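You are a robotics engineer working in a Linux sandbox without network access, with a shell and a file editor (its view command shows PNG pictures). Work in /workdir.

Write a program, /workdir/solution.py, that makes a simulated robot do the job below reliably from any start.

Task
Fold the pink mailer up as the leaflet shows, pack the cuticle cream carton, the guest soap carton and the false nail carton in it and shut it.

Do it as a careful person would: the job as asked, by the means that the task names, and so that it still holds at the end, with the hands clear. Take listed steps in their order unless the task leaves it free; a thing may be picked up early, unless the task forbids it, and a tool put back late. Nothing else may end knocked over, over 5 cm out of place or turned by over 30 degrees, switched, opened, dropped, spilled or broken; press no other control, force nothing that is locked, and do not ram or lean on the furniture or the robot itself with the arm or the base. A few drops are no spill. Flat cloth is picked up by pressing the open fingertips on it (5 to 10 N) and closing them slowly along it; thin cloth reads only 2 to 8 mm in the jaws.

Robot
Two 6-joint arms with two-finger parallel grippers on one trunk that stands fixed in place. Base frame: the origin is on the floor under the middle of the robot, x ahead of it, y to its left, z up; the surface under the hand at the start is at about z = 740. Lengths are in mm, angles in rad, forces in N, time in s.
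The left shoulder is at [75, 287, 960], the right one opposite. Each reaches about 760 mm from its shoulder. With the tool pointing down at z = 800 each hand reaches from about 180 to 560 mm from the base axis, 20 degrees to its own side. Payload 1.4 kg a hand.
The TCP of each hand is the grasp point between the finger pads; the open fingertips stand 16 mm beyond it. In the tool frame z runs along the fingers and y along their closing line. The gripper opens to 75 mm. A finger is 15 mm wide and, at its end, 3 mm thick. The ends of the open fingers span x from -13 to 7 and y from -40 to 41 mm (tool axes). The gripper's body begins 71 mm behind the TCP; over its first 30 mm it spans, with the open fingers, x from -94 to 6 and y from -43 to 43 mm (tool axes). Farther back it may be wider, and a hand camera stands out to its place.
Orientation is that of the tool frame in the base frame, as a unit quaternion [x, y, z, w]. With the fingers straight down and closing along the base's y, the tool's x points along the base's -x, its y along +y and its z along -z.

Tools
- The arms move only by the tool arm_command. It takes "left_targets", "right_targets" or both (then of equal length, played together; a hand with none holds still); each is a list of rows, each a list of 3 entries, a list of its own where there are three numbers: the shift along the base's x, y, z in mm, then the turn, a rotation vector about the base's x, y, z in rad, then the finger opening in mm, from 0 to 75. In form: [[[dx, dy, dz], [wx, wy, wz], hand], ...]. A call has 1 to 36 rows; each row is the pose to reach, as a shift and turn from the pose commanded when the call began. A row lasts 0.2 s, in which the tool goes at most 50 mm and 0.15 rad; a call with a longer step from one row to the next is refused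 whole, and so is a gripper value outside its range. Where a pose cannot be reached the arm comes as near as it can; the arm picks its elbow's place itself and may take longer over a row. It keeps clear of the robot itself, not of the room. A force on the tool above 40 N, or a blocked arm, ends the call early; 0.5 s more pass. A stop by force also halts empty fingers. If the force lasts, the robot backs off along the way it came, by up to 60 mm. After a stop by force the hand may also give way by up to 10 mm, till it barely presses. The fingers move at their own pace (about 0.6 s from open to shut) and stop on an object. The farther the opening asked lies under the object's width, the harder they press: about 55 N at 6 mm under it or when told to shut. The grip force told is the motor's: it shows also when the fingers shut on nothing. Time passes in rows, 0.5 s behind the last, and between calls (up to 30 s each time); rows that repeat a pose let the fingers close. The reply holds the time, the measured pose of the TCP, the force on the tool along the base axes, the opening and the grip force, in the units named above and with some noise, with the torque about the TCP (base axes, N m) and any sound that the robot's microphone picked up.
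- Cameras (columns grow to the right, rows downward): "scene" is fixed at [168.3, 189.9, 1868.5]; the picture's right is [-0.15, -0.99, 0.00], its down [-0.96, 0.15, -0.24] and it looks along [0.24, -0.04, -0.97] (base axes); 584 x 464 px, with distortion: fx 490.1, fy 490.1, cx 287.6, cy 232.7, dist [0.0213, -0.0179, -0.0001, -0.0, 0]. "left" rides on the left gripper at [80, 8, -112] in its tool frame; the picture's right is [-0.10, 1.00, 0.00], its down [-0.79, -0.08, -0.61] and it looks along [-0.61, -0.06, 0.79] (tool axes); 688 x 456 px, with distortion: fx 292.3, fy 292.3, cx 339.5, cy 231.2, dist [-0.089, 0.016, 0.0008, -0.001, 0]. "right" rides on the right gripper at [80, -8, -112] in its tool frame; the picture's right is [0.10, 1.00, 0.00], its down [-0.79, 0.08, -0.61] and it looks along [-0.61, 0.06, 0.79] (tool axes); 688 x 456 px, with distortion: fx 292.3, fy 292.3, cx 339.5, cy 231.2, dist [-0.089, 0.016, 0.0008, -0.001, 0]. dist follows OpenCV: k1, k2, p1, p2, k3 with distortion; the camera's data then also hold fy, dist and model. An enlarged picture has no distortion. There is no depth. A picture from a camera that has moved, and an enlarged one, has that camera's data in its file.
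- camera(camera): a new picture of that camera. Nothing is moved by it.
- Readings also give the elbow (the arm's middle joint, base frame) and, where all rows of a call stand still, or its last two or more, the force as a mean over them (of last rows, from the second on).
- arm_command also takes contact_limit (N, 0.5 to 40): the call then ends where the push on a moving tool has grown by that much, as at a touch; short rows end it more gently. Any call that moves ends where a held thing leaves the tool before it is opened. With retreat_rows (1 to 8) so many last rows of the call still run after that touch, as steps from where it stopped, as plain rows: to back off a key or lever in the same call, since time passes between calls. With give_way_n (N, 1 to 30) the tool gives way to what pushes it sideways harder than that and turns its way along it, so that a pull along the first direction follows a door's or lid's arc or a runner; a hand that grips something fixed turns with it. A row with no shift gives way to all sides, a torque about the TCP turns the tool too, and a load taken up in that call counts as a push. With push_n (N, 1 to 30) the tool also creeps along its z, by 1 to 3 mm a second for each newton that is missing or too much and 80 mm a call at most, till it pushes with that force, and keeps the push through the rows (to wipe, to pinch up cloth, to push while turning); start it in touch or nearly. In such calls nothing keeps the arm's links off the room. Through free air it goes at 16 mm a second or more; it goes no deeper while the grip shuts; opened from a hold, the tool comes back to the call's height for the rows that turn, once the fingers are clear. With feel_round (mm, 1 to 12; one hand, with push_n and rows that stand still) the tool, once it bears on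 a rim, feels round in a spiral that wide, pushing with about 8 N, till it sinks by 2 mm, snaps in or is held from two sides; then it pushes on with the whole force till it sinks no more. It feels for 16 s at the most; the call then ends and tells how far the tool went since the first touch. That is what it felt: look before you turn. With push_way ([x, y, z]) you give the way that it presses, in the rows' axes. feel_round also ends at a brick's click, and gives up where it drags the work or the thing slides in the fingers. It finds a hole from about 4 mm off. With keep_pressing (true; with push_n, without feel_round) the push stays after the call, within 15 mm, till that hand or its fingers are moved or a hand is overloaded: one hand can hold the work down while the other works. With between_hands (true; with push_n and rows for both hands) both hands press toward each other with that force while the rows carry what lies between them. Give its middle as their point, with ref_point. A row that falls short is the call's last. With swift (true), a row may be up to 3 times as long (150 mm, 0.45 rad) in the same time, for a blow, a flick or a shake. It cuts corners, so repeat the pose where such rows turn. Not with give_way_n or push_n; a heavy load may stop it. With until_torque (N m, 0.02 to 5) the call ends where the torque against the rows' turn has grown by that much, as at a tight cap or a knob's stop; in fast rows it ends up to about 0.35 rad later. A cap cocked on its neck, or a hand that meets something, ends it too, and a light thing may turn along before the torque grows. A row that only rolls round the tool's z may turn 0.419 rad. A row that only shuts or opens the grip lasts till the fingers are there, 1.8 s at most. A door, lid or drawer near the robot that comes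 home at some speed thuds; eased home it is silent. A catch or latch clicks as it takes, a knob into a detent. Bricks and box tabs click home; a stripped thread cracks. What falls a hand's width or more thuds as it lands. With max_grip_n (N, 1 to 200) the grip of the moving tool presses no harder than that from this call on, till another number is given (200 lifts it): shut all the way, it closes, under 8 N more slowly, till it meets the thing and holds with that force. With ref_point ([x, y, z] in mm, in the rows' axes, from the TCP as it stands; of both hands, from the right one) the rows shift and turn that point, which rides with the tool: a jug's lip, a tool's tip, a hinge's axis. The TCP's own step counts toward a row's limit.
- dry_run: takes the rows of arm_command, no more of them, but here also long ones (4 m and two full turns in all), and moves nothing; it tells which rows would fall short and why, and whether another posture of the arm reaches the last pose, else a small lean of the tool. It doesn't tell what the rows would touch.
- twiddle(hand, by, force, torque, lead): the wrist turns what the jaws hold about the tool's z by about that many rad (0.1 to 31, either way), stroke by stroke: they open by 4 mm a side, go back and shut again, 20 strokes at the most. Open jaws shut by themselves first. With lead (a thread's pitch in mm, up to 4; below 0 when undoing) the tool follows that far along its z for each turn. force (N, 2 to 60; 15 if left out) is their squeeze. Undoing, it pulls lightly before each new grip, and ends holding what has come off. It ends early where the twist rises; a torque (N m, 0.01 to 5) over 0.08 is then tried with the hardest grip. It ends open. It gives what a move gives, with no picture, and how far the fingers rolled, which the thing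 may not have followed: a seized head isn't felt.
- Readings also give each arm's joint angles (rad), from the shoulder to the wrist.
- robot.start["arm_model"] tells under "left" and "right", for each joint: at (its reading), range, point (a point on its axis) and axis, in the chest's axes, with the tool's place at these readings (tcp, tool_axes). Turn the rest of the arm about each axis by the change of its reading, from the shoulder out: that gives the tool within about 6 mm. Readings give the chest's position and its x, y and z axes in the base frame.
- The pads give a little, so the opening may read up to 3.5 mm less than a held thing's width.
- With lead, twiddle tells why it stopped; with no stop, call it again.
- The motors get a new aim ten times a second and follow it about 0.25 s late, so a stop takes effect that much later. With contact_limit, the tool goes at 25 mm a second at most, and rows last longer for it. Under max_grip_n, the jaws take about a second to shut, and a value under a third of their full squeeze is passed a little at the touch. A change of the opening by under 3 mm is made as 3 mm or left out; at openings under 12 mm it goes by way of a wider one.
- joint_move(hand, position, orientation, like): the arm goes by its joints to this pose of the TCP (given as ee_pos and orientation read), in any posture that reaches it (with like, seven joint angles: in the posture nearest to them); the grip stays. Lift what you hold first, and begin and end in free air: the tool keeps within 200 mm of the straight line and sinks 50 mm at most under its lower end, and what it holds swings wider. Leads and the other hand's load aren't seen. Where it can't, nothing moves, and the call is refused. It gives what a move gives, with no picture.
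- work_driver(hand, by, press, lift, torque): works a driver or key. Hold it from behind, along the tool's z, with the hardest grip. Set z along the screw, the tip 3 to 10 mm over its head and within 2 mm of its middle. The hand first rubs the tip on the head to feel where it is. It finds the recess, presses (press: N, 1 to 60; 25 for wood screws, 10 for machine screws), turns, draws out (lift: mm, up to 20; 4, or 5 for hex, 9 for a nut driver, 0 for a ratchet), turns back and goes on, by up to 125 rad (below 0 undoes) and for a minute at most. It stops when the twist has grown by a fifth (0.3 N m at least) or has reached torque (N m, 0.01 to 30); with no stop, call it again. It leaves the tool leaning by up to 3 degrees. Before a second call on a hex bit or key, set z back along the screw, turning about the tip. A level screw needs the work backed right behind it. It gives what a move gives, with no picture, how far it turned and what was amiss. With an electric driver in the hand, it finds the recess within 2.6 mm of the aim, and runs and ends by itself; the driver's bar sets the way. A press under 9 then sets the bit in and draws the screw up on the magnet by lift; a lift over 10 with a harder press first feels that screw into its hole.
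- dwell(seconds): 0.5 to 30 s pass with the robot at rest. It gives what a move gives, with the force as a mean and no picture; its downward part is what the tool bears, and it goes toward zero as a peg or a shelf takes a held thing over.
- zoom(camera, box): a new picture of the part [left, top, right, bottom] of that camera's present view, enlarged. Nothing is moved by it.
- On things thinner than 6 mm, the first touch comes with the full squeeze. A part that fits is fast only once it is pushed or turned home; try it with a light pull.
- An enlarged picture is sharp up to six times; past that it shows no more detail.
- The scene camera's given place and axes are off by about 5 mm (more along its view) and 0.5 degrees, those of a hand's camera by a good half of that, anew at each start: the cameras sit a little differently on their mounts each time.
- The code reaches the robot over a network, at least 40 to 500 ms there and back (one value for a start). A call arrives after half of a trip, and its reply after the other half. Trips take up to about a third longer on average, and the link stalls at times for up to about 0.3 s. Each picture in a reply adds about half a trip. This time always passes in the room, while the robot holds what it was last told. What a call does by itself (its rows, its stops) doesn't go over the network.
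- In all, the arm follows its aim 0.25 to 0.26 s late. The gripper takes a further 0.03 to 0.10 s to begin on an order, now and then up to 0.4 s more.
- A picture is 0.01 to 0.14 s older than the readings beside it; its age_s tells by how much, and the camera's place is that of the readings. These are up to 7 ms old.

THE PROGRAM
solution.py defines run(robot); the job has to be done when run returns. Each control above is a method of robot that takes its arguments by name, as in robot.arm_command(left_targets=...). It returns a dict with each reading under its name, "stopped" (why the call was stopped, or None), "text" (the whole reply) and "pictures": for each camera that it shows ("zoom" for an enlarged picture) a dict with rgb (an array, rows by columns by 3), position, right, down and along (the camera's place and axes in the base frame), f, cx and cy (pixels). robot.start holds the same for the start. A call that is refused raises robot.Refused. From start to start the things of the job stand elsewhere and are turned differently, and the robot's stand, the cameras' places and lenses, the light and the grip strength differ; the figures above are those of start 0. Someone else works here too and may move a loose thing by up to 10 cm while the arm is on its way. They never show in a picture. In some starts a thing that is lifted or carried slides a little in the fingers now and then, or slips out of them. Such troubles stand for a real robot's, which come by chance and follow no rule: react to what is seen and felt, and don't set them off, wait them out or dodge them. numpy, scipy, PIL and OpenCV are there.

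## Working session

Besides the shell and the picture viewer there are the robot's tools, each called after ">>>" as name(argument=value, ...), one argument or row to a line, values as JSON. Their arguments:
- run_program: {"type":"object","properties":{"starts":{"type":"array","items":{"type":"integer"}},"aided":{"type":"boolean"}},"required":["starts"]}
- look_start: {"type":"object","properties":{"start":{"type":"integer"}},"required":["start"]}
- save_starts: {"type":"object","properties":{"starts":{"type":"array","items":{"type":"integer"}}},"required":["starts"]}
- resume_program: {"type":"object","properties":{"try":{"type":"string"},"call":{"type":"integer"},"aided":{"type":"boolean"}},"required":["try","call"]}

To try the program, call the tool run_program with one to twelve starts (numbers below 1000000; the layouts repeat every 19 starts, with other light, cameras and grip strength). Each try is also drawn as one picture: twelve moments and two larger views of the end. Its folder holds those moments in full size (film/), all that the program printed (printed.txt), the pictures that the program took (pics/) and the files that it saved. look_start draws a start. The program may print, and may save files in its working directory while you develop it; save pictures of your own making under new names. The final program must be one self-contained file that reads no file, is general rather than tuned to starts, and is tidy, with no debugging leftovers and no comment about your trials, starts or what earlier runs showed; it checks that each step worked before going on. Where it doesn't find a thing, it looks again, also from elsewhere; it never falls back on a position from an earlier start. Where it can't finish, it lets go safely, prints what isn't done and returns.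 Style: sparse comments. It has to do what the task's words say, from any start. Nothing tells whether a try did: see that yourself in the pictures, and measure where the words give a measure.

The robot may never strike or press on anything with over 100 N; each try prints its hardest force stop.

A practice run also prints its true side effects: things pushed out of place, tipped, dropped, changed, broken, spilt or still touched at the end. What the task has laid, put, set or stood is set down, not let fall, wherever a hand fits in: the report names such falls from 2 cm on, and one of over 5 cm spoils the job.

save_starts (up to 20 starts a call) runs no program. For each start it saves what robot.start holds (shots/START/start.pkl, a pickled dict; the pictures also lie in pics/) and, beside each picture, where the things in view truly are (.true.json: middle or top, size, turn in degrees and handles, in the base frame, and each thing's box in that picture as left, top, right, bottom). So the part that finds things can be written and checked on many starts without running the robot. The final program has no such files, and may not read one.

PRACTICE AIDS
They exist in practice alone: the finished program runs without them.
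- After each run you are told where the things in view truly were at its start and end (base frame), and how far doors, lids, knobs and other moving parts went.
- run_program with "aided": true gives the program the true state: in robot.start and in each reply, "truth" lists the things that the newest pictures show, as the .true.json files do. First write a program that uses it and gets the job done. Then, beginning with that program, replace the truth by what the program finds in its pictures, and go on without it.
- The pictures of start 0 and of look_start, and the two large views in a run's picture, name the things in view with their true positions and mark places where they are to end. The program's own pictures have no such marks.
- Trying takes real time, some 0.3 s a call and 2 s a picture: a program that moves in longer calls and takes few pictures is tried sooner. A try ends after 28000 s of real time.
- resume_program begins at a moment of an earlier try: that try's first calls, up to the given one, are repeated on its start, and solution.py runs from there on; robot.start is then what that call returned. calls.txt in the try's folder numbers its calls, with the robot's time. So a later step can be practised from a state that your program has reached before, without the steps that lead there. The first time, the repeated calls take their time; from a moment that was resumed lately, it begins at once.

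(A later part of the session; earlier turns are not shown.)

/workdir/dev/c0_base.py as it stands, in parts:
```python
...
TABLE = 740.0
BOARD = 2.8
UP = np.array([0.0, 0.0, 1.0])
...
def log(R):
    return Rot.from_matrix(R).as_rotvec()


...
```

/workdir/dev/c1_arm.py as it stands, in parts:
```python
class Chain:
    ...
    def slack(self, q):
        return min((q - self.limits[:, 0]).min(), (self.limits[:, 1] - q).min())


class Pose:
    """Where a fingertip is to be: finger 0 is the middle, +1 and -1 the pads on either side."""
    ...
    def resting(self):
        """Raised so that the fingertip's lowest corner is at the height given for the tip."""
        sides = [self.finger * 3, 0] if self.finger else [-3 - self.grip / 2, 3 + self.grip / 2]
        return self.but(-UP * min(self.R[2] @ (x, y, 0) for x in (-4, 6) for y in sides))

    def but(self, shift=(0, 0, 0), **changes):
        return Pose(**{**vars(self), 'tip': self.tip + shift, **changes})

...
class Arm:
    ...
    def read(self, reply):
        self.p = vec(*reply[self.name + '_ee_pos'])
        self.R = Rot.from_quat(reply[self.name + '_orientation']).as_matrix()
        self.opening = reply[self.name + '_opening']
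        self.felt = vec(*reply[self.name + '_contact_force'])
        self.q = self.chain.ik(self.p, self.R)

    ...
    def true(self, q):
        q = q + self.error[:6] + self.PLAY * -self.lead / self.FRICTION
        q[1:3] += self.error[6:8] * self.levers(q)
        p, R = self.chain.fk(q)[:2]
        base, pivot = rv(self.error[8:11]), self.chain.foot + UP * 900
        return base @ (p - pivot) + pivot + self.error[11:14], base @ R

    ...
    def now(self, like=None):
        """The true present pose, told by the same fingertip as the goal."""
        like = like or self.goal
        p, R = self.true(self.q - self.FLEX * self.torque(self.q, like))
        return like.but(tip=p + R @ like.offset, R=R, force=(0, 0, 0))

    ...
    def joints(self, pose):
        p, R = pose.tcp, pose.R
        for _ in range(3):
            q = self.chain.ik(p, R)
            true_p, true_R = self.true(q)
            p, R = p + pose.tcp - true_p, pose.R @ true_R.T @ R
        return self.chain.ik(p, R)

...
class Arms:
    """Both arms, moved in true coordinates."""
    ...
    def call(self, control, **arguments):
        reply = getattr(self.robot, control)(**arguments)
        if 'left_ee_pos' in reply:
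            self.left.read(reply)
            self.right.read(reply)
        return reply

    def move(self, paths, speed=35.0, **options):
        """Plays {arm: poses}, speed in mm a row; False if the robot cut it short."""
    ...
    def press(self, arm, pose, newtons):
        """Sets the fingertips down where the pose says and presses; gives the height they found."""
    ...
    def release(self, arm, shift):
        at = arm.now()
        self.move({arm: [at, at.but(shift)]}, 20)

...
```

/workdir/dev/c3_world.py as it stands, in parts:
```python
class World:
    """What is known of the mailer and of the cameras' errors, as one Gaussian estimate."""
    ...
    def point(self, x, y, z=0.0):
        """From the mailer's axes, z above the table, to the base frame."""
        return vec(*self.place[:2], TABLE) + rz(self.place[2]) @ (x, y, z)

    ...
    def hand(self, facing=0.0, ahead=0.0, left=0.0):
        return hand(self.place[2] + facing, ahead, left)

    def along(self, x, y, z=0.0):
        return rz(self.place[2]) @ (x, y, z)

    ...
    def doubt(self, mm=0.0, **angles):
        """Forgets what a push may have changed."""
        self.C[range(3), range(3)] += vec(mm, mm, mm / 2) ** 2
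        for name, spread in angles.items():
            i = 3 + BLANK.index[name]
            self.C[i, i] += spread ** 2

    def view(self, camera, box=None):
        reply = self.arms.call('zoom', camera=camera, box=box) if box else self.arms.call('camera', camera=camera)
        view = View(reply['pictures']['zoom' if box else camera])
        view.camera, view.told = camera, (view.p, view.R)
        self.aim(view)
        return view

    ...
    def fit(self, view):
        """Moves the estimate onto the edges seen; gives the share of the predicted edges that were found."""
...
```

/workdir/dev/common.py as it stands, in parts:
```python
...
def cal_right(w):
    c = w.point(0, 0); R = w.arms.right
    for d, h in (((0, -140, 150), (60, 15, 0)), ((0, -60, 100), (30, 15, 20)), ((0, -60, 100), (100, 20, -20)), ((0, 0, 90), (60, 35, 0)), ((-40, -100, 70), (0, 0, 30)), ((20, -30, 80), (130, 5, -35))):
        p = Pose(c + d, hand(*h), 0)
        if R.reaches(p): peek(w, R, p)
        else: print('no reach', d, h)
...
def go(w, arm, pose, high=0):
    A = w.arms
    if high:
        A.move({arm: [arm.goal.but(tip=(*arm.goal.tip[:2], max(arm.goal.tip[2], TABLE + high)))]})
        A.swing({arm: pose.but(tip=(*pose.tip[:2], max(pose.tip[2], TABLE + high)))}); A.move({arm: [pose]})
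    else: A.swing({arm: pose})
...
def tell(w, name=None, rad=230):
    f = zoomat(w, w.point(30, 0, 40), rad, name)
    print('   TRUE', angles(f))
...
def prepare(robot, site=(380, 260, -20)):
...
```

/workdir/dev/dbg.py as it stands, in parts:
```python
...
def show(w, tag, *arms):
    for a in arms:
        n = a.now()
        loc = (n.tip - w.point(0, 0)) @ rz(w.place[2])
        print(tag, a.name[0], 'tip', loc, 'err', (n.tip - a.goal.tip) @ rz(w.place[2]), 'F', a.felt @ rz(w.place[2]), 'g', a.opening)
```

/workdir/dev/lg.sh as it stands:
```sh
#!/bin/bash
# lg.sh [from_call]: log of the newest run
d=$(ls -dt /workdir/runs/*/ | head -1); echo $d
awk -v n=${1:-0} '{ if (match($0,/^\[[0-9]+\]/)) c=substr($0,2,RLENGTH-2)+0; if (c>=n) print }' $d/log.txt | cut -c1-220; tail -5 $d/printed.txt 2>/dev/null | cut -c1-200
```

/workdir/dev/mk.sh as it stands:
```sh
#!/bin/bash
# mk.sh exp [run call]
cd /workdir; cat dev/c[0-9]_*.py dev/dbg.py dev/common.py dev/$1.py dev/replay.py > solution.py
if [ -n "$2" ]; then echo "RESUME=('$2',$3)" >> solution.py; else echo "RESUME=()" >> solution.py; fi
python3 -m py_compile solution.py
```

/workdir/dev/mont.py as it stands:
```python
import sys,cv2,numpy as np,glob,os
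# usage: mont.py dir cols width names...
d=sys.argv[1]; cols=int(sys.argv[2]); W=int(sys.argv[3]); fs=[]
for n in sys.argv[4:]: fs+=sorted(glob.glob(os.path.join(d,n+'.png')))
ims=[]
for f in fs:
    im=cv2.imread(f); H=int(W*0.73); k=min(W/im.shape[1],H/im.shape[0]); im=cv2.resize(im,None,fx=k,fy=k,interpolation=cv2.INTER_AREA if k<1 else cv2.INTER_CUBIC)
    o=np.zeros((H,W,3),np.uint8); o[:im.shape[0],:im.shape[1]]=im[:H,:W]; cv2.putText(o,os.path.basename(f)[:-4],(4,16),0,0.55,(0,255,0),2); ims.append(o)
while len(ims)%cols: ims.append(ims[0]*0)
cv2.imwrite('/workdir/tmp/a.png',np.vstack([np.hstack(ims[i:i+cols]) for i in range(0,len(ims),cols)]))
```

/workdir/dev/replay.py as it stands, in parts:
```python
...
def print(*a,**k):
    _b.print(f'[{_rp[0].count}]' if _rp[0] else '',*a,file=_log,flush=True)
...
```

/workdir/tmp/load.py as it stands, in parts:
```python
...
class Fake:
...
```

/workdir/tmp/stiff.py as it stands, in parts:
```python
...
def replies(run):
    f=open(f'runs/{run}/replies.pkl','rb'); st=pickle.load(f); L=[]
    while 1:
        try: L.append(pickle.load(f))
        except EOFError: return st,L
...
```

View /workdir/start0/pics/000_scene.png

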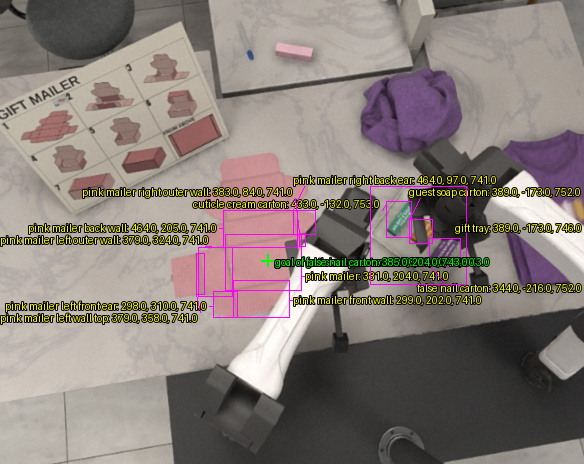

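```bash
cd /workdir && cat tmp/maps.py tmp/load.py dev/replay.py; python3 -c "
import json
t=json.load(open('shots/0/pics/000_scene.true.json')) if __import__('os').path.exists('shots/0/pics/000_scene.true.json') else None
print(json.dumps(t)[:2500])"; ls shots/0 shots/0/pics
```

```text
exec(open('dev/lib0.py').read()); exec(open('dev/model.py').read())
ims=[]
for s in range(19):
    st=pickle.load(open(f'shots/{s}/start.pkl','rb')); V=View(st['pictures']['scene'])
    X,Y=np.meshgrid(np.arange(850,50,-3.),np.arange(720,-420,-3.),indexing='ij')
    im=V.sample(st['pictures']['scene']['rgb'],V.project(np.stack([X,Y,X*0+740],-1)))[:,:,::-1].copy()
    for x in (200,400,600): cv2.line(im,(0,(850-x)//3),(999,(850-x)//3),(0,160,0),1)
    for y in (0,300,600): cv2.line(im,((720-y)//3,0),((720-y)//3,999),(0,160,0),1)
    cv2.putText(im,str(s),(4,20),0,0.7,(0,0,255),2); ims.append(im)
ims.append(im*0)
cv2.imwrite('tmp/a.png',np.vstack([np.hstack(ims[i:i+5]) for i in range(0,20,5)]))
import glob
for _f in sorted(glob.glob('/workdir/dev/c[0-9]_*.py'))+['/workdir/dev/dbg.py']: exec(compile(open(_f).read(),_f,'exec'))
class Fake:
    def __init__(s,n=0): s.start=pickle.load(open(f'/workdir/shots/{n}/start.pkl','rb'))
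    def camera(s,camera): return s.start
import pickle as _pk, os as _os
class Replay:
    def __init__(s,robot,src=None,n=0):
        s._r=robot; s.Refused=robot.Refused; s._old=[]; s._n=n; s.count=0; s.start=robot.start
        if src:
            with open(f'/workdir/runs/{src}/replies.pkl','rb') as f:
                s.start=_pk.load(f)
                while len(s._old)<n: s._old.append(_pk.load(f))
        s._f=open('replies.pkl','wb'); _pk.dump(dict(s.start),s._f)
    @property
    def live(s): return s.count>=s._n
    def __getattr__(s,name):
        def call(**kw):
            if s.count<s._n:
                nm,k,r=s._old[s.count]
                assert nm==name,(s.count,nm,name)
            else: r=getattr(s._r,name)(**kw); k=kw
            s.count+=1; _pk.dump((name,k,dict(r)),s._f); s._f.flush()
            return r
        return call
import builtins as _b
_log=open('log.txt','w'); _rp=[None]
def print(*a,**k):
    _b.print(f'[{_rp[0].count}]' if _rp[0] else '',*a,file=_log,flush=True)
_run=run
def run(robot):
    _rp[0]=Replay(robot,*RESUME)
    _run(_rp[0])
{"time_s": 0.0, "things": [{"name": "pink mailer", "centre": [381.0, 204.0, 741.0], "size": [176.0, 103.0, 3.0], "yaw": -89.0, "tilt": 0, "foot_top_z": [740.0, 743.0], "box": [225, 234, 301, 290]}, {"name": "cuticle cream carton", "centre": [433.0, -132.0, 753.0], "size": [90.0, 26.0, 18.0], "yaw": 134.0, "tilt": 0, "foot_top_z": [744.0, 762.0], "box": [386, 201, 411, 237]}, {"name": "pink mailer", "top": [385.0, 204.0, 743.0], "size": [132.0, 76.0], "yaw": -89.0}, {"name": "guest soap carton", "centre": [389.0, -173.0, 752.0], "size": [56.0, 36.0, 17.0], "yaw": 134.0, "tilt": 0, "foot_top_z": [744.0, 761.0], "box": [409, 219, 432, 243]}, {"name": "false nail carton", "centre": [344.0, -216.0, 752.0], "size":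 [75.0, 34.0, 16.0], "yaw": 134.0, "tilt": 0, "foot_top_z": [744.0, 760.0], "box": [429, 238, 460, 266]}, {"name": "gift tray", "centre": [389.0, -173.0, 746.0], "size": [160.0, 200.0, 12.0], "yaw": 134.0, "tilt": 0, "foot_top_z": [740.0, 752.0], "box": [370, 186, 466, 284]}, {"name": "pink mailer right front ear", "centre": [301.0, 95.0, 741.0], "handles": [[305.0, 78.0, 741.0]], "moves": "turns", "axis": [-1.0, -0.01, 0.0], "pivot": [299.0, 118.0, 741.0], "now": -0.0, "shut_open": [90.0, 0.0]}, {"name": "pink mailer right inner wall", "centre": [384.0, 15.0, 741.0], "handles": [[384.0, -9.0, 741.0]], "moves": "turns", "axis": [-1.0, -0.01, 0.0], "pivot": [384.0, 46.0, 741.0], "now": -0.0, "shut_open": [90.0, 0.0]}, {"name": "pink mailer front wall", "centre": [299.0, 202.0, 741.0], "moves": "turns", "axis": [-0.01, 1.0, 0.0], "pivot": [330.0, 203.0, 741.0], "now": 0.0, "shut_open": [90.0, 0.0], "box": [233, 280, 289, 317]}, {"name": "pink mailer right outer wall", "centre": [383.0, 84.0, 741.0], "moves": "turns", "axis": [-1.0, -0.01, 0.0], "pivot": [383.0, 115.0, 741.0], "now": -0.0, "shut_open": [90.0, 0.0], "box": [299, 233, 305, 246]}, {"name": "pink mailer right wall top", "centre": [383.0, 49.0, 741.0], "moves": "turns", "axis": [-1.0, -0.01, 0.0], "pivot": [383.0, 52.0, 741.0], "now": -0.0, "shut_open": [90.0, 0.0]}, {"name": "pink mailer right back ear", "centre": [464.0, 97.0, 741.0], "handles": [[461.0, 80.0, 741.0]], "moves": "turns", "axis": [-1.0, -0.01, 0.0], "pivot": [466.0, 120.0, 741.0], "now": 0.0, "shut_open": [90.0, 0.0], "box": [293, 210, 315, 234]}, {"name": "pink mailer left front ear", "centre": [298.0, 310.0, 741.0], "handles": [[302.0, 327.0, 741.0]], "moves": "turns", "axis": [1.0, 0.01, 0.0], "pivot": [296.0, 287.0, 741.0]
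shots/0:
pics
start.pkl

shots/0/pics:
000_left.json
000_left.png
000_left.true.json
000_right.json
000_right.png
000_right.true.json
000_scene.json
000_scene.png
000_scene.true.json
```

```bash
cd /workdir && python3 tmp/maps.py && python3 -c "
import cv2; im=cv2.imread('tmp/a.png'); print(im.shape)"
```

```text
(1068, 1900, 3)
```

View /workdir/tmp/a.png

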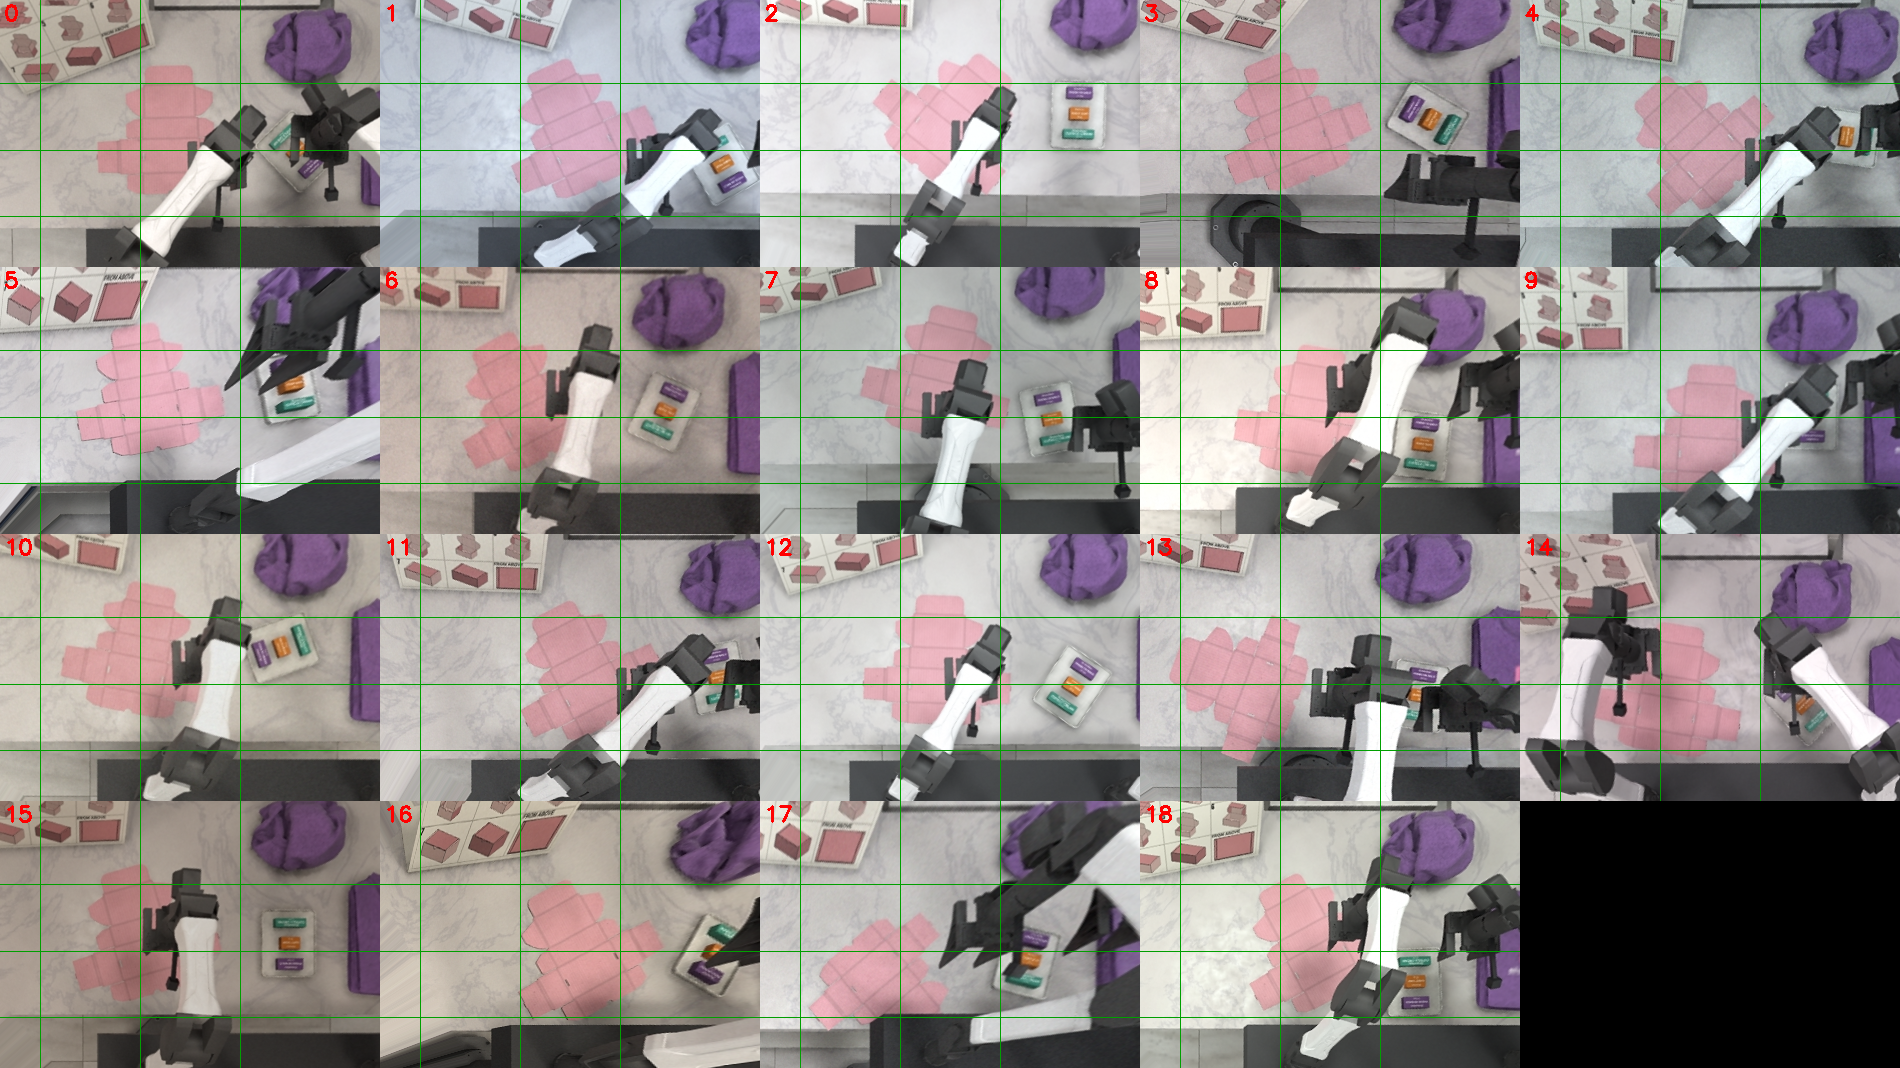

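```bash
cd /workdir
cat > tmp/r1.py <<'E'
exec(open('tmp/load.py').read())
A=Arms(Fake(0)); w=World(A); L,R=A.left,A.right
for cx in (300,320,340):
    w.place[:]=(cx,260,0)
    for f,s in ((90,1),(-90,-1)):
        out=[]
        for lam in (0,4,8,12,18):
            p=Pose(w.point(273,-35,0),w.hand(f,0,s*lam),75,-s)
            out.append('%.2f'%L.chain.slack(L.joints(p)))
        print(cx,f,out,p.tcp, p.R[:,2])
    for lean in (20,25,30,35,40):
        print('  R',lean,['%.2f'%R.chain.slack(R.joints(Pose(w.point(-15,-35,3),w.hand(90,lean,-b),0))) for b in (0,10,20)])
E
python3 tmp/r1.py
```

```text
300 90 ['0.42', '0.43', '0.28', '-0.06', '-0.30'] [542.9 225.  768.7] [-0.3  0.  -1. ]
300 -90 ['0.54', '0.35', '0.08', '-0.30', '-0.30'] [542.9 225.  768.7] [-0.3 -0.  -1. ]
  R 20 ['0.02', '0.30', '0.43']
  R 25 ['0.35', '0.53', '0.63']
  R 30 ['0.56', '0.71', '0.79']
  R 35 ['0.73', '0.85', '0.92']
  R 40 ['0.87', '0.98', '1.04']
320 90 ['0.43', '0.26', '-0.13', '-0.30', '-0.30'] [562.9 225.  768.7] [-0.3  0.  -1. ]
320 -90 ['0.33', '0.04', '-0.30', '-0.30', '-0.30'] [562.9 225.  768.7] [-0.3 -0.  -1. ]
  R 20 ['-0.30', '0.19', '0.37']
  R 25 ['0.23', '0.45', '0.57']
  R 30 ['0.47', '0.64', '0.74']
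  R 35 ['0.65', '0.79', '0.88']
  R 40 ['0.80', '0.92', '0.99']
340 90 ['0.23', '-0.26', '-0.30', '-0.30', '-0.30'] [582.9 225.  768.7] [-0.3  0.  -1. ]
340 -90 ['-0.00', '-0.30', '-0.30', '-0.30', '-0.30'] [582.9 225.  768.7] [-0.3 -0.  -1. ]
  R 20 ['-0.30', '0.04', '0.28']
  R 25 ['0.06', '0.36', '0.51']
  R 30 ['0.36', '0.56', '0.68']
  R 35 ['0.56', '0.72', '0.82']
  R 40 ['0.72', '0.86', '0.94']
```

```bash
cd /workdir && python3 - <<'E'
s=open('dev/common.py').read()
s=s.replace("""(((0, -140, 150), (60, 15, 0)), ((0, -60, 100), (30, 15, 20)), ((0, -60, 100), (100, 20, -20)), ((0, 0, 90), (60, 35, 0)), ((-40, -100, 70), (0, 0, 30)), ((20, -30, 80), (130, 5, -35)))""",
"""(((20, -150, 150), (60, 15, 0)), ((20, -90, 100), (30, 20, 25)), ((0, -80, 100), (100, 28, -20)), ((20, -20, 90), (70, 42, 0)), ((0, -120, 70), (0, 5, 30)), ((20, -60, 80), (135, 15, -38)))""")
open('dev/common.py','w').write(s)
E
cat > dev/e10.py <<'E'
def arc(w, panel, edge, inward, at, bends, push, lift):
    path = []
    for share in (0.01, 0.03, 0.1, 0.2, 0.4, 0.6, 0.8, 1):
        b = {k: (v * share if k in ('back', 'front') or k.startswith('outer') else v * min(1, share * 2.5)) for k, v in bends.items()}
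        p = w.on(panel, *edge, **b)
        path.append(at.but(tip=p + lift, force=(w.on(panel, *np.add(edge, inward), **b) - p) * push))
    return path
def run(robot):
    A, w, L, R = prepare(robot, (305, 260, 0))
    hold = Pose(w.point(-10, -35, BOARD), w.hand(90, 30, -10), 0).resting()
    go(w, R, hold.but(UP * 40)); print('h', A.press(R, hold, 16)); show(w, 'hold', R)
    edge = (270.5, -35); n = w.along(-1, 0)
    on = Pose(w.point(*edge) - n * 5, w.hand(90, 0, 4), 75, -1).resting()
    go(w, L, on.but(UP * 60), 120); A.move({L: [L.goal]}); w.doubt(4); print('fit', w.fit(w.view('left'))); L.goal = L.now()
    n = w.along(-1, 0); on = Pose(w.point(*edge) - n * 5, w.hand(90, 0, 4), 75, -1).resting()
    print('h', A.press(L, on, 3)); show(w, 'on', L)
    lift = UP * (L.goal.tip[2] - TABLE - BOARD / 2); push = 5
    at = L.goal.but(tip=w.on('flap', *edge) + lift, force=n * push)
    A.move({L: [at.but(UP * -1)] * 2 + [at] * 2}); show(w, 'at', L)
    path = arc(w, 'flap', edge, (-1, 0), at, dict(back=40, lid=13, flap=4), push, lift)
    A.move({L: path[:4]}, 10); show(w, 'low', L); tell(w, 's1')
    A.move({L: path[4:]}, 20); show(w, 'high', L); tell(w, 's2')
    A.release(L, UP * 30); tell(w, 's3')
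E
dev/mk.sh e10
```

```text
(no output)
```

>>> run_program(
  starts=[0],
  aided=true,
)

```text
start 0: the program ran to its end; ended at 170 s after 109 calls; force stops 0; side effects: gift is still touched; picture: runs/019_start0/film.png
truly, at the start (base frame, mm): pink mailer middle [381.0, 204.0, 741.0], turned -89.0 degrees; cuticle cream carton middle [433.0, -132.0, 753.0], turned 134.0 degrees; pink mailer top [385.0, 204.0, 743.0], turned -89.0 degrees; guest soap carton middle [389.0, -173.0, 752.0], turned 134.0 degrees; false nail carton middle [344.0, -216.0, 752.0], turned 134.0 degrees; gift tray middle [389.0, -173.0, 746.0], turned 134.0 degrees; pink mailer right front ear middle [301.0, 95.0, 741.0], turned to -0.0 degrees (shut 90.0, open 0.0); pink mailer right inner wall middle [384.0, 15.0, 741.0], turned to -0.0 degrees (shut 90.0, open 0.0); pink mailer front wall middle [299.0, 202.0, 741.0], turned to 0.0 degrees (shut 90.0, open 0.0); pink mailer right outer wall middle [383.0, 84.0, 741.0], turned to -0.0 degrees (shut 90.0, open 0.0); pink mailer right wall top middle [383.0, 49.0, 741.0], turned to -0.0 degrees (shut 90.0, open 0.0); pink mailer right back ear middle [464.0, 97.0, 741.0], turned to 0.0 degrees (shut 90.0, open 0.0); pink mailer left front ear middle [298.0, 310.0, 741.0], turned to -0.0 degrees (shut 90.0, open 0.0); pink mailer back wall middle [464.0, 205.0, 741.0], turned to -0.0 degrees (shut 90.0, open 0.0); pink mailer left outer wall middle [379.0, 324.0, 741.0], turned to -0.0 degrees (shut 90.0, open 0.0); pink mailer left wall top middle [379.0, 358.0, 741.0], turned to -0.0 degrees (shut 90.0, open 0.0)
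truly, at the end (base frame, mm): pink mailer middle [306.0, 256.0, 741.0], turned -91.0 degrees; cuticle cream carton middle [433.0, -132.0, 753.0], turned 134.0 degrees; pink mailer top [310.0, 256.0, 743.0], turned -91.0 degrees; guest soap carton middle [389.0, -173.0, 752.0], turned 134.0 degrees; false nail carton middle [344.0, -216.0, 752.0], turned 134.0 degrees; pink mailer right outer wall middle [303.0, 136.0, 742.0], turned to 0.1 degrees (shut 90.0, open 0.0); pink mailer right front ear middle [222.0, 150.0, 742.0], turned to 0.0 degrees (shut 90.0, open 0.0); pink mailer front wall middle [223.0, 258.0, 742.0], turned to 0.0 degrees (shut 90.0, open 0.0); pink mailer right wall top middle [302.0, 101.0, 742.0], turned to -0.0 degrees (shut 90.0, open 0.0); pink mailer right back ear middle [385.0, 146.0, 742.0], turned to 0.0 degrees (shut 90.0, open 0.0); pink mailer back wall middle [389.0, 254.0, 741.0], turned to -0.0 degrees (shut 90.0, open 0.0); pink mailer right inner wall middle [301.0, 67.0, 742.0], turned to -0.0 degrees (shut 90.0, open 0.0); pink mailer left front ear middle [226.0, 365.0, 742.0], turned to 0.0 degrees (shut 90.0, open 0.0); pink mailer left outer wall middle [308.0, 376.0, 742.0], turned to 0.0 degrees (shut 90.0, open 0.0); pink mailer right lid wing middle [468.0, 152.0, 743.0], turned to -0.0 degrees (shut 90.0, open 0.0); pink mailer lid middle [470.0, 252.0, 743.0], turned to 1.3 degrees (shut 90.0, open 0.0)
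truly, parts that move: pink mailer right front ear turns from 90 (shut) to 0 (open) degrees: -0 at the start, -0 to -0 on the way, 0 at the end; pink mailer right inner wall turns from 90 (shut) to 0 (open) degrees: -0 at the start, -0 to -0 on the way, -0 at the end; pink mailer front wall turns from 90 (shut) to 0 (open) degrees: 0 at the start, 0 to 0 on the way, 0 at the end; pink mailer right outer wall turns from 90 (shut) to 0 (open) degrees: -0 at the start, -0 to 0.1 on the way, 0.1 at the end; pink mailer right wall top turns from 90 (shut) to 0 (open) degrees: -0 at the start, -0 to -0 on the way, -0 at the end; pink mailer right back ear turns from 90 (shut) to 0 (open) degrees: 0 at the start, 0 to 0 on the way, 0 at the end; pink mailer left front ear turns from 90 (shut) to 0 (open) degrees: -0 at the start, -0 to -0 on the way, 0 at the end; pink mailer back wall turns from 90 (shut) to 0 (open) degrees: -0 at the start, -0 to 6 on the way, -0 at the end
```

```bash
cd /workdir && dev/lg.sh; python3 dev/mont.py $(ls -dt runs/*/ | head -1) 3 500 's?'
```

```text
/workdir/runs/019_start0/
[42]    flat at 0.77 [320.4 246.9  -0.3]
[56]    flat at 0.72 [307.1 256.   -0.9]
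[75] prepared
[87] h -11.346314739340983
[87] hold r tip [-15.1 -44.6  -5.9] err [-5.1 -9.6 -0.8] F [-3.1 -5.2 31.4] g 0.0
[92] fit 0.5180722891566265
[101] h -1.5759185315876039
[101] on l tip [271.9 -34.8  -1.6] err [-3.6  0.2 -0.2] F [3.6 0.3 9.4] g 74.9
[102] at l tip [268.4 -35.6  -1.1] err [-2.1 -0.6  0.3] F [-2.8  1.2  1.4] g 74.9
[103] low l tip [265.5 -34.4  41.4] err [ 1.1  0.6 -7. ] F [ 7.7 -0.7 -0.8] g 74.9
[105]    TRUE [305.0, 255.0, 741.0] yaw -1.0 tilt 0 | back=6 lid=6 flap=2
[106] high l tip [174.1 -36.5 157.8] err [-16.4  -1.5  -8.2] F [4.9 1.  0.4] g 74.9
[107]    TRUE [306.0, 256.0, 741.0] yaw -1.0 tilt 0 | lid=1
[109]    TRUE [306.0, 256.0, 741.0] yaw -1.0 tilt 0 | lid=1
```

View /workdir/runs/019_start0/film.png

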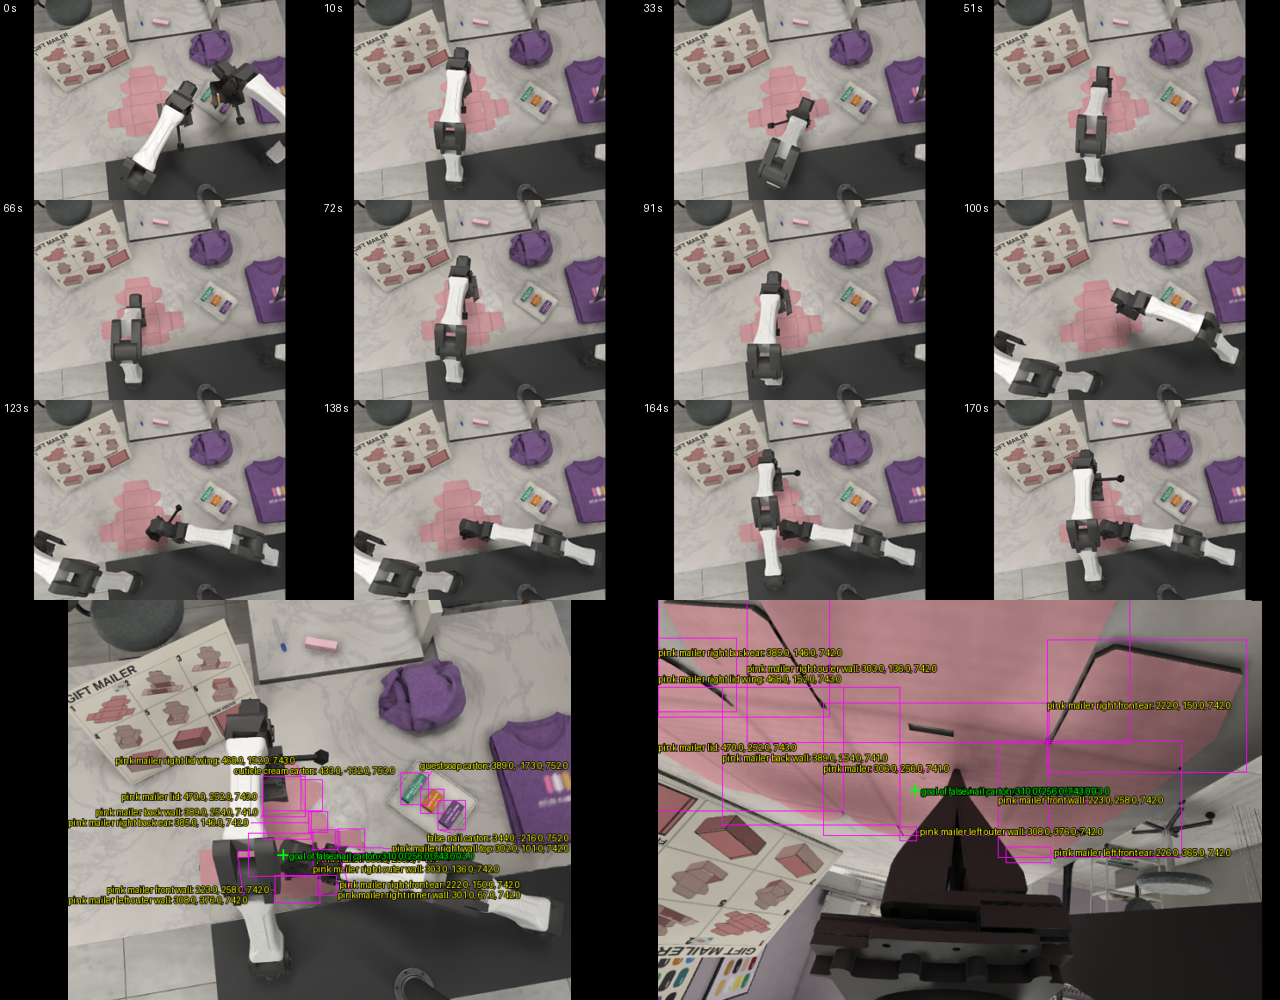

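View /workdir/tmp/a.png

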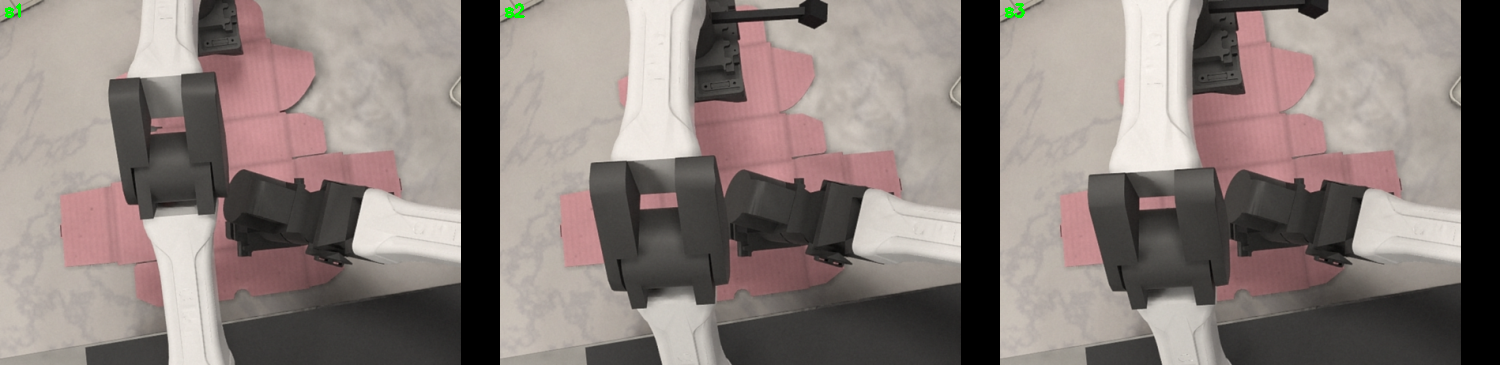

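```bash
cd /workdir && sed -n 55,92p runs/019_start0/calls.txt | cut -c1-150; cat > tmp/r2.py <<'E'
exec(open('tmp/load.py').read())
f=open('runs/019_start0/replies.pkl','rb'); st=pickle.load(f); rs=[]
try:
    while 1: rs.append(pickle.load(f))
except EOFError: pass
for i in range(75,88):
    nm,k,r=rs[i]
    print(i+1,nm,np.array(r['right_ee_pos']),np.array(r['right_contact_force']),np.round(np.degrees(r['right_joint angles']),1), len(k.get('right_targets',[])), np.array(k['right_targets'][-1][0]) if 'right_targets' in k else '', r['stopped'])
E
python3 tmp/r2.py
```

```text
55 91.6 s camera
56 92.3 s camera
57 96.0 s arm_command
58 100.2 s arm_command
59 101.2 s arm_command
60 101.5 s camera
61 104.0 s arm_command
62 105.0 s arm_command
63 105.2 s camera
64 108.5 s arm_command
65 109.6 s arm_command
66 109.8 s camera
67 112.0 s arm_command
68 113.0 s arm_command
69 113.2 s camera
70 116.6 s arm_command
71 117.6 s arm_command
72 117.8 s camera
73 123.4 s arm_command
74 124.4 s arm_command
75 124.7 s camera
76 127.5 s arm_command
77 128.4 s arm_command
78 129.6 s arm_command
79 130.8 s arm_command
80 132.0 s arm_command
81 133.2 s arm_command
82 134.4 s arm_command
83 136.8 s arm_command
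84 137.8 s arm_command
85 138.7 s arm_command
86 139.7 s arm_command
87 140.7 s arm_command
88 141.8 s arm_command
89 146.4 s arm_command
90 147.6 s arm_command
91 148.6 s arm_command
92 148.9 s camera
76 arm_command [285.4 229.1 818.5] [-2.  -5.3  0.5] [ 68.3  52.1   0.   71.6  20.   88.9 -22. ] 9 [-33.7  21.4 -41. ] None
77 arm_command [280.5 222.4 785.8] [-1.3 -0.6  0.9] [ 68.4  55.    0.   73.   18.   88.9 -21. ] 1 [  0.2   1.1 -28.8] None
78 arm_command [285.8 226.  787.1] [ 2.6  6.2 -1.4] [ 67.9  54.7   0.   74.2  15.1  88.5 -20.8] 2 [5.5 3.  6.1] None
79 arm_command [283.4 232.2 794.6] [-0.2 -2.8 -1.2] [ 68.3  54.7   0.   72.4  16.3  88.5 -20.7] 2 [-5.9  0.5  3.1] None
80 arm_command [283.8 223.9 787.6] [ 1.3  3.4 -0.4] [ 68.   54.7   0.   73.6  16.7  88.4 -20.7] 2 [  2.4 -10.   -7.5] None
81 arm_command [282.9 226.7 790.8] [0.7 4.4 0.3] [ 68.3  54.7   0.   72.9  17.1  88.7 -20.7] 2 [-1.   4.1  4. ] None
82 arm_command [283.2 223.3 787.5] [1.4 3.2 0.4] [ 68.1  54.7   0.   73.5  17.   88.7 -21. ] 2 [ 1.7 -0.6 -2.3] None
83 arm_command [277.7 216.7 765.9] [-1.6 -2.3 23.5] [ 68.3  56.4   0.   74.9  15.7  88.4 -21. ] 8 [-20.  -36.5 -50.7] None
84 arm_command [276.7 215.  763.1] [-2.2 -3.8 28. ] [ 68.4  56.5   0.   75.2  15.5  88.5 -20.9] 1 [-0.1 -0.1 -4.3] None
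85 arm_command [276.5 214.6 760.8] [-2.8 -4.6 27.5] [ 68.4  56.7   0.   75.2  15.4  88.7 -20.9] 1 [-0.1 -0.1 -2.8] None
86 arm_command [276.3 214.2 757.9] [-2.7 -6.2 29.5] [ 68.4  57.1   0.   75.1  15.4  88.7 -20.9] 1 [-0.1 -0.1 -2.3] None
87 arm_command [275.7 213.8 757.1] [-3.2 -5.1 31.4] [ 68.5  57.1   0.   75.3  15.2  88.9 -20.9] 1 [-0.1 -0.1 -2.9] None
88 arm_command [276.7 213.4 757.1] [-3.7 -5.7 31.2] [ 68.4  57.1   0.   75.4  15.1  88.9 -20.9] 0  None
```

```bash
cd /workdir && grep -h -E "\] (h|hold)" runs/01[3-8]_start0/log.txt | head; cat > tmp/r2.py <<'E'
import sys
exec(open('tmp/load.py').read())
f=open(f'runs/{sys.argv[1]}/replies.pkl','rb'); st=pickle.load(f); rs=[]
try:
    while 1: rs.append(pickle.load(f))
except EOFError: pass
s=sys.argv[4]
for i in range(int(sys.argv[2])-1,int(sys.argv[3])):
    nm,k,r=rs[i]
    if s+'_ee_pos' in r: print(i+1,nm[:3],np.array(r[s+'_ee_pos']),np.array(r[s+'_contact_force']),np.round(np.degrees(r[s+'_joint angles']),1), len(k.get(s+'_targets',[])), np.array(k[s+'_targets'][-1][0]) if s+'_targets' in k else '', r['stopped'] or '')
E
python3 tmp/r2.py 015_start0 81 91 right; python3 - <<'E'
import pickle
f=open('/workdir/runs/019_start0/replies.pkl','rb'); st=pickle.load(f)
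for i in range(84): r=pickle.load(f)
print(r[2]['text'])
E
```

```text
[35] hand turned -17.095787789210206
[46] hand turned 25.310294966610357
[57] hand turned -20.531561184985435
[36] height 0.063494387318201
[51] height 0.04108748306032339
[66] height -0.5693288910989622
[80] height 0.2671607610330966
[90] h -1.8468757169391665
[90] hold r tip [-22.1 -51.9   4.9] err [-2.1 -1.9  0.1] F [-2.6 -5.4 22.9] g 0.0
[101] h 0.169815267300919
81 arm [323.7 226.2 809.8] [2.  1.8 0.4] [ 68.5  60.8   0.   57.   28.7 109.3   3.9] 15 [-63.  -12.4 -45.1] 
82 arm [322.4 222.5 782.5] [-1.4 -0.7  1.8] [ 68.4  62.7   0.   59.4  25.1 109.6   5.1] 1 [  1.   -0.2 -28. ] 
83 arm [328.4 225.1 784.2] [ 2.   6.3 -1.6] [ 67.9  62.6   0.   59.7  23.6 109.2   4.9] 2 [4.2 2.2 5.6] 
84 arm [324.1 224.9 784. ] [ 2.7  6.2 -1.9] [ 68.3  62.2   0.   60.5  23.4 109.1   4.9] 2 [-6.6 -0.1  0.9] 
85 arm [326.6 228.9 791.3] [-0.7 -3.1 -1.2] [ 68.2  62.    0.   59.6  23.6 109.1   4.9] 2 [ 2.5 -1.3  3.2] 
86 arm [324.7 219.6 781. ] [-2.  -5.5  1.4] [ 68.   62.1   0.   61.1  23.8 109.1   4.8] 2 [  0.   -9.5 -11.6] 
87 arm [322.9 223.2 783.3] [-0.4 -0.7  0. ] [ 68.4  62.    0.   61.   23.4 109.5   4.7] 2 [-0.6 10.   6.7] 
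88 arm [322.  219.3 764.5] [-1.7 -0.4 21.4] [ 68.2  63.7   0.   61.7  22.  108.8   4.7] 8 [-20.6 -31.6 -50.3] 
89 arm [322.  218.9 763.8] [-3.1 -0.8 22.1] [ 68.2  63.6   0.   62.   21.7 108.8   4.6] 1 [-0.  -0.1 -2.1] 
90 arm [322.3 219.3 763.9] [-4.4 -4.1 22.9] [ 68.2  63.8   0.   61.7  21.9 108.8   4.6] 1 [-0.  -0.  -0.7] 
91 arm [322.3 219.3 763.9] [-4.5 -3.5 22.8] [ 68.2  63.8   0.   61.7  21.9 108.8   4.6] 0  
time_s: 137.8
left_ee_pos: [226.6, 601.0, 948.6]
left_orientation: [-0.49, 0.872, 0.01, -0.005]
left_contact_force: [-0.5, 0.1, -0.9]
left_ft_torque: [0.04, -0.05, 0.02]
left_opening: 74.9
left_grasp_force: 0.1
left_joint angles: [-1.051, 0.452, 0.0, 1.393, 1.293, 1.592, -0.026]
left_elbow: [127.0, 417.9, 1197.0]
right_ee_pos: [276.7, 215.0, 763.1]
right_orientation: [-0.677, 0.68, 0.125, 0.254]
right_contact_force: [-2.2, -3.8, 28.0]
right_ft_torque: [-0.15, 0.13, 0.03]
right_opening: 0.0
right_grasp_force: 38.7
right_joint angles: [1.194, 0.986, 0.0, 1.312, 0.271, 1.545, -0.365]
right_elbow: [149.1, -77.0, 1106.1]
right joints allow a turn about the tool's z of: [0.873, -0.698]
chest position: [-0.2, -0.4, 960.1]
chest axes: [[1.0, 0.0, 0.0003], [0.0, 1.0, 0.0003], [-0.0003, -0.0003, 1.0]]
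```

```bash
cd /workdir && cat > dev/e11.py <<'E'
def probe(w, arm, tag):
    v = w.view(arm.name); p0, R0 = v.p.copy(), v.R.copy()
    x, C = w.x.copy(), w.C.copy(); s = w.slots[arm.name]
    w.C[:] = 0; i = np.arange(len(x))[s][8:14]; w.C[i, i] = np.r_[np.radians([2] * 3), [15] * 3] ** 2
    sh = w.fit(v); tip = arm.now(arm.goal.but(force=(0, 0, 0))).tip
    w.x[:] = x; w.C = C; free = arm.now(arm.goal.but(force=(0, 0, 0))).tip
    print(tag, 'share %.2f' % sh, 'seen tip', tip - w.point(0, 0), 'read', free - w.point(0, 0), 'model', arm.now().tip - w.point(0, 0), 'turn', np.degrees(log(v.R @ R0.T)), 'F', arm.felt)
def run(robot):
    A, w, L, R = prepare(robot, (305, 260, 0))
    hold = Pose(w.point(-10, -35, BOARD), w.hand(90, 30, -10), 0).resting()
    go(w, R, hold.but(UP * 40)); A.move({R: [hold.but(UP * 12)] * 3}); probe(w, R, 'up')
    for i in range(3):
        A.call('dwell', seconds=0.5); print(R.p)
    for dz, f in ((6, 0), (2, 0), (0, 0), (0, 4), (0, 8), (0, 12), (0, 16), (0, 22)):
        A.move({R: [hold.but(UP * dz, force=-UP * f)] * 3}, 6); probe(w, R, f'{dz} {f}')
E
dev/mk.sh e11 019_start0 75
```

```text
(no output)
```

>>> resume_program(
  try="019_start0",
  call=75,
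  aided=true,
)

```text
start 0: the program ran to its end; ended at 151 s after 22 calls; force stops 0; side effects: gift is still touched; picture: runs/020_start0/film.png
truly, at the start (base frame, mm): pink mailer middle [381.0, 204.0, 741.0], turned -89.0 degrees; cuticle cream carton middle [433.0, -132.0, 753.0], turned 134.0 degrees; pink mailer top [385.0, 204.0, 743.0], turned -89.0 degrees; guest soap carton middle [389.0, -173.0, 752.0], turned 134.0 degrees; false nail carton middle [344.0, -216.0, 752.0], turned 134.0 degrees; gift tray middle [389.0, -173.0, 746.0], turned 134.0 degrees; pink mailer right front ear middle [301.0, 95.0, 741.0], turned to -0.0 degrees (shut 90.0, open 0.0); pink mailer right inner wall middle [384.0, 15.0, 741.0], turned to -0.0 degrees (shut 90.0, open 0.0); pink mailer front wall middle [299.0, 202.0, 741.0], turned to 0.0 degrees (shut 90.0, open 0.0); pink mailer right outer wall middle [383.0, 84.0, 741.0], turned to -0.0 degrees (shut 90.0, open 0.0); pink mailer right wall top middle [383.0, 49.0, 741.0], turned to -0.0 degrees (shut 90.0, open 0.0); pink mailer right back ear middle [464.0, 97.0, 741.0], turned to 0.0 degrees (shut 90.0, open 0.0); pink mailer left front ear middle [298.0, 310.0, 741.0], turned to -0.0 degrees (shut 90.0, open 0.0); pink mailer back wall middle [464.0, 205.0, 741.0], turned to -0.0 degrees (shut 90.0, open 0.0); pink mailer left outer wall middle [379.0, 324.0, 741.0], turned to -0.0 degrees (shut 90.0, open 0.0); pink mailer left wall top middle [379.0, 358.0, 741.0], turned to -0.0 degrees (shut 90.0, open 0.0)
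truly, at the end (base frame, mm): pink mailer middle [305.0, 255.0, 741.0], turned -91.0 degrees; cuticle cream carton middle [433.0, -132.0, 753.0], turned 134.0 degrees; pink mailer top [309.0, 255.0, 743.0], turned -91.0 degrees; guest soap carton middle [389.0, -173.0, 752.0], turned 134.0 degrees; false nail carton middle [344.0, -216.0, 752.0], turned 134.0 degrees; pink mailer right outer wall middle [302.0, 135.0, 742.0], turned to 0.0 degrees (shut 90.0, open 0.0); pink mailer front wall middle [223.0, 257.0, 742.0], turned to 0.0 degrees (shut 90.0, open 0.0); pink mailer right front ear middle [221.0, 149.0, 742.0], turned to 0.0 degrees (shut 90.0, open 0.0); pink mailer right wall top middle [302.0, 100.0, 742.0], turned to -0.0 degrees (shut 90.0, open 0.0); pink mailer back wall middle [388.0, 253.0, 741.0], turned to -0.0 degrees (shut 90.0, open 0.0); pink mailer right back ear middle [384.0, 146.0, 742.0], turned to 0.0 degrees (shut 90.0, open 0.0); pink mailer right inner wall middle [301.0, 66.0, 742.0], turned to -0.0 degrees (shut 90.0, open 0.0); pink mailer left outer wall middle [308.0, 375.0, 742.0], turned to 0.0 degrees (shut 90.0, open 0.0); pink mailer left front ear middle [226.0, 364.0, 742.0], turned to 0.0 degrees (shut 90.0, open 0.0); pink mailer left back ear middle [389.0, 361.0, 742.0], turned to 0.0 degrees (shut 90.0, open 0.0); pink mailer lid middle [470.0, 251.0, 741.0], turned to 0.0 degrees (shut 90.0, open 0.0)
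truly, parts that move: pink mailer right front ear turns from 90 (shut) to 0 (open) degrees: -0 at the start, -0 to -0 on the way, 0 at the end; pink mailer right inner wall turns from 90 (shut) to 0 (open) degrees: -0 at the start, -0 to -0 on the way, -0 at the end; pink mailer front wall turns from 90 (shut) to 0 (open) degrees: 0 at the start, 0 to 0 on the way, 0 at the end; pink mailer right outer wall turns from 90 (shut) to 0 (open) degrees: -0 at the start, -0 to -0 on the way, 0 at the end; pink mailer right wall top turns from 90 (shut) to 0 (open) degrees: -0 at the start, -0 to -0 on the way, -0 at the end; pink mailer right back ear turns from 90 (shut) to 0 (open) degrees: 0 at the start, 0 to 0 on the way, 0 at the end; pink mailer left front ear turns from 90 (shut) to 0 (open) degrees: -0 at the start, -0 to -0 on the way, 0 at the end; pink mailer back wall turns from 90 (shut) to 0 (open) degrees: -0 at the start, -0 to -0 on the way, -0 at the end
```

```bash
cd /workdir && dev/lg.sh 75
```

```text
/workdir/runs/020_start0/
[75] prepared
[78] up share 0.50 seen tip [-11.1 -36.7  16.3] read [-10.3 -35.9  16.9] model [-10.3 -35.9  16.9] turn [-0.1  0.   0.1] F [0.1 2.  2.3]
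[79] [282.5 224.5 786. ]
[80] [282.5 224.5 785.9]
[81] [282.4 224.4 785.8]
[83] 6 0 share 0.53 seen tip [-10.4 -36.3  12.6] read [-10.3 -35.6  13.1] model [-10.3 -35.6  13.1] turn [-0.1 -0.  -0. ] F [-0.7 -0.3  2. ]
[85] 2 0 share 0.49 seen tip [-10.8 -36.5   7.5] read [-11.3 -35.2   7.8] model [-11.3 -35.2   7.8] turn [-0.1  0.1 -0.1] F [0.3 0.1 1. ]
[87] 0 0 share 0.49 seen tip [-10.9 -36.1   3.8] read [-11.6 -35.    4.5] model [-11.6 -35.    4.5] turn [-0.   0.1 -0.1] F [-0.6 -4.6  1.4]
[89] 0 4 share 0.49 seen tip [-11.5 -36.4   2.2] read [-10.8 -36.6   1.7] model [-10.4 -35.7   3.2] turn [ 0.  -0.1  0.1] F [0.9 1.5 7.6]
[91] 0 8 share 0.48 seen tip [-11.5 -36.7   1.5] read [-12.  -37.   -0.1] model [-11.3 -35.2   3. ] turn [ 0.2 -0.2 -0. ] F [-1.3 -3.1 11.1]
[93] 0 12 share 0.50 seen tip [-11.5 -36.8   1.9] read [-13.5 -37.7  -1.5] model [-12.5 -35.    3.1] turn [ 0.4 -0.4 -0.1] F [-0.3 -0.8 17.8]
[95] 0 16 share 0.49 seen tip [-11.4 -36.8   2.1] read [-15.1 -40.   -3.9] model [-13.8 -36.4   2.1] turn [ 0.9 -0.7 -0.1] F [-0.6 -1.3 22.3]
[97] 0 22 share 0.50 seen tip [-11.  -36.3   2.1] read [-16.3 -42.9  -8.2] model [-14.4 -37.9  -0. ] turn [ 1.5 -1.1 -0.2] F [-0.8  0.5 26.3]
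```

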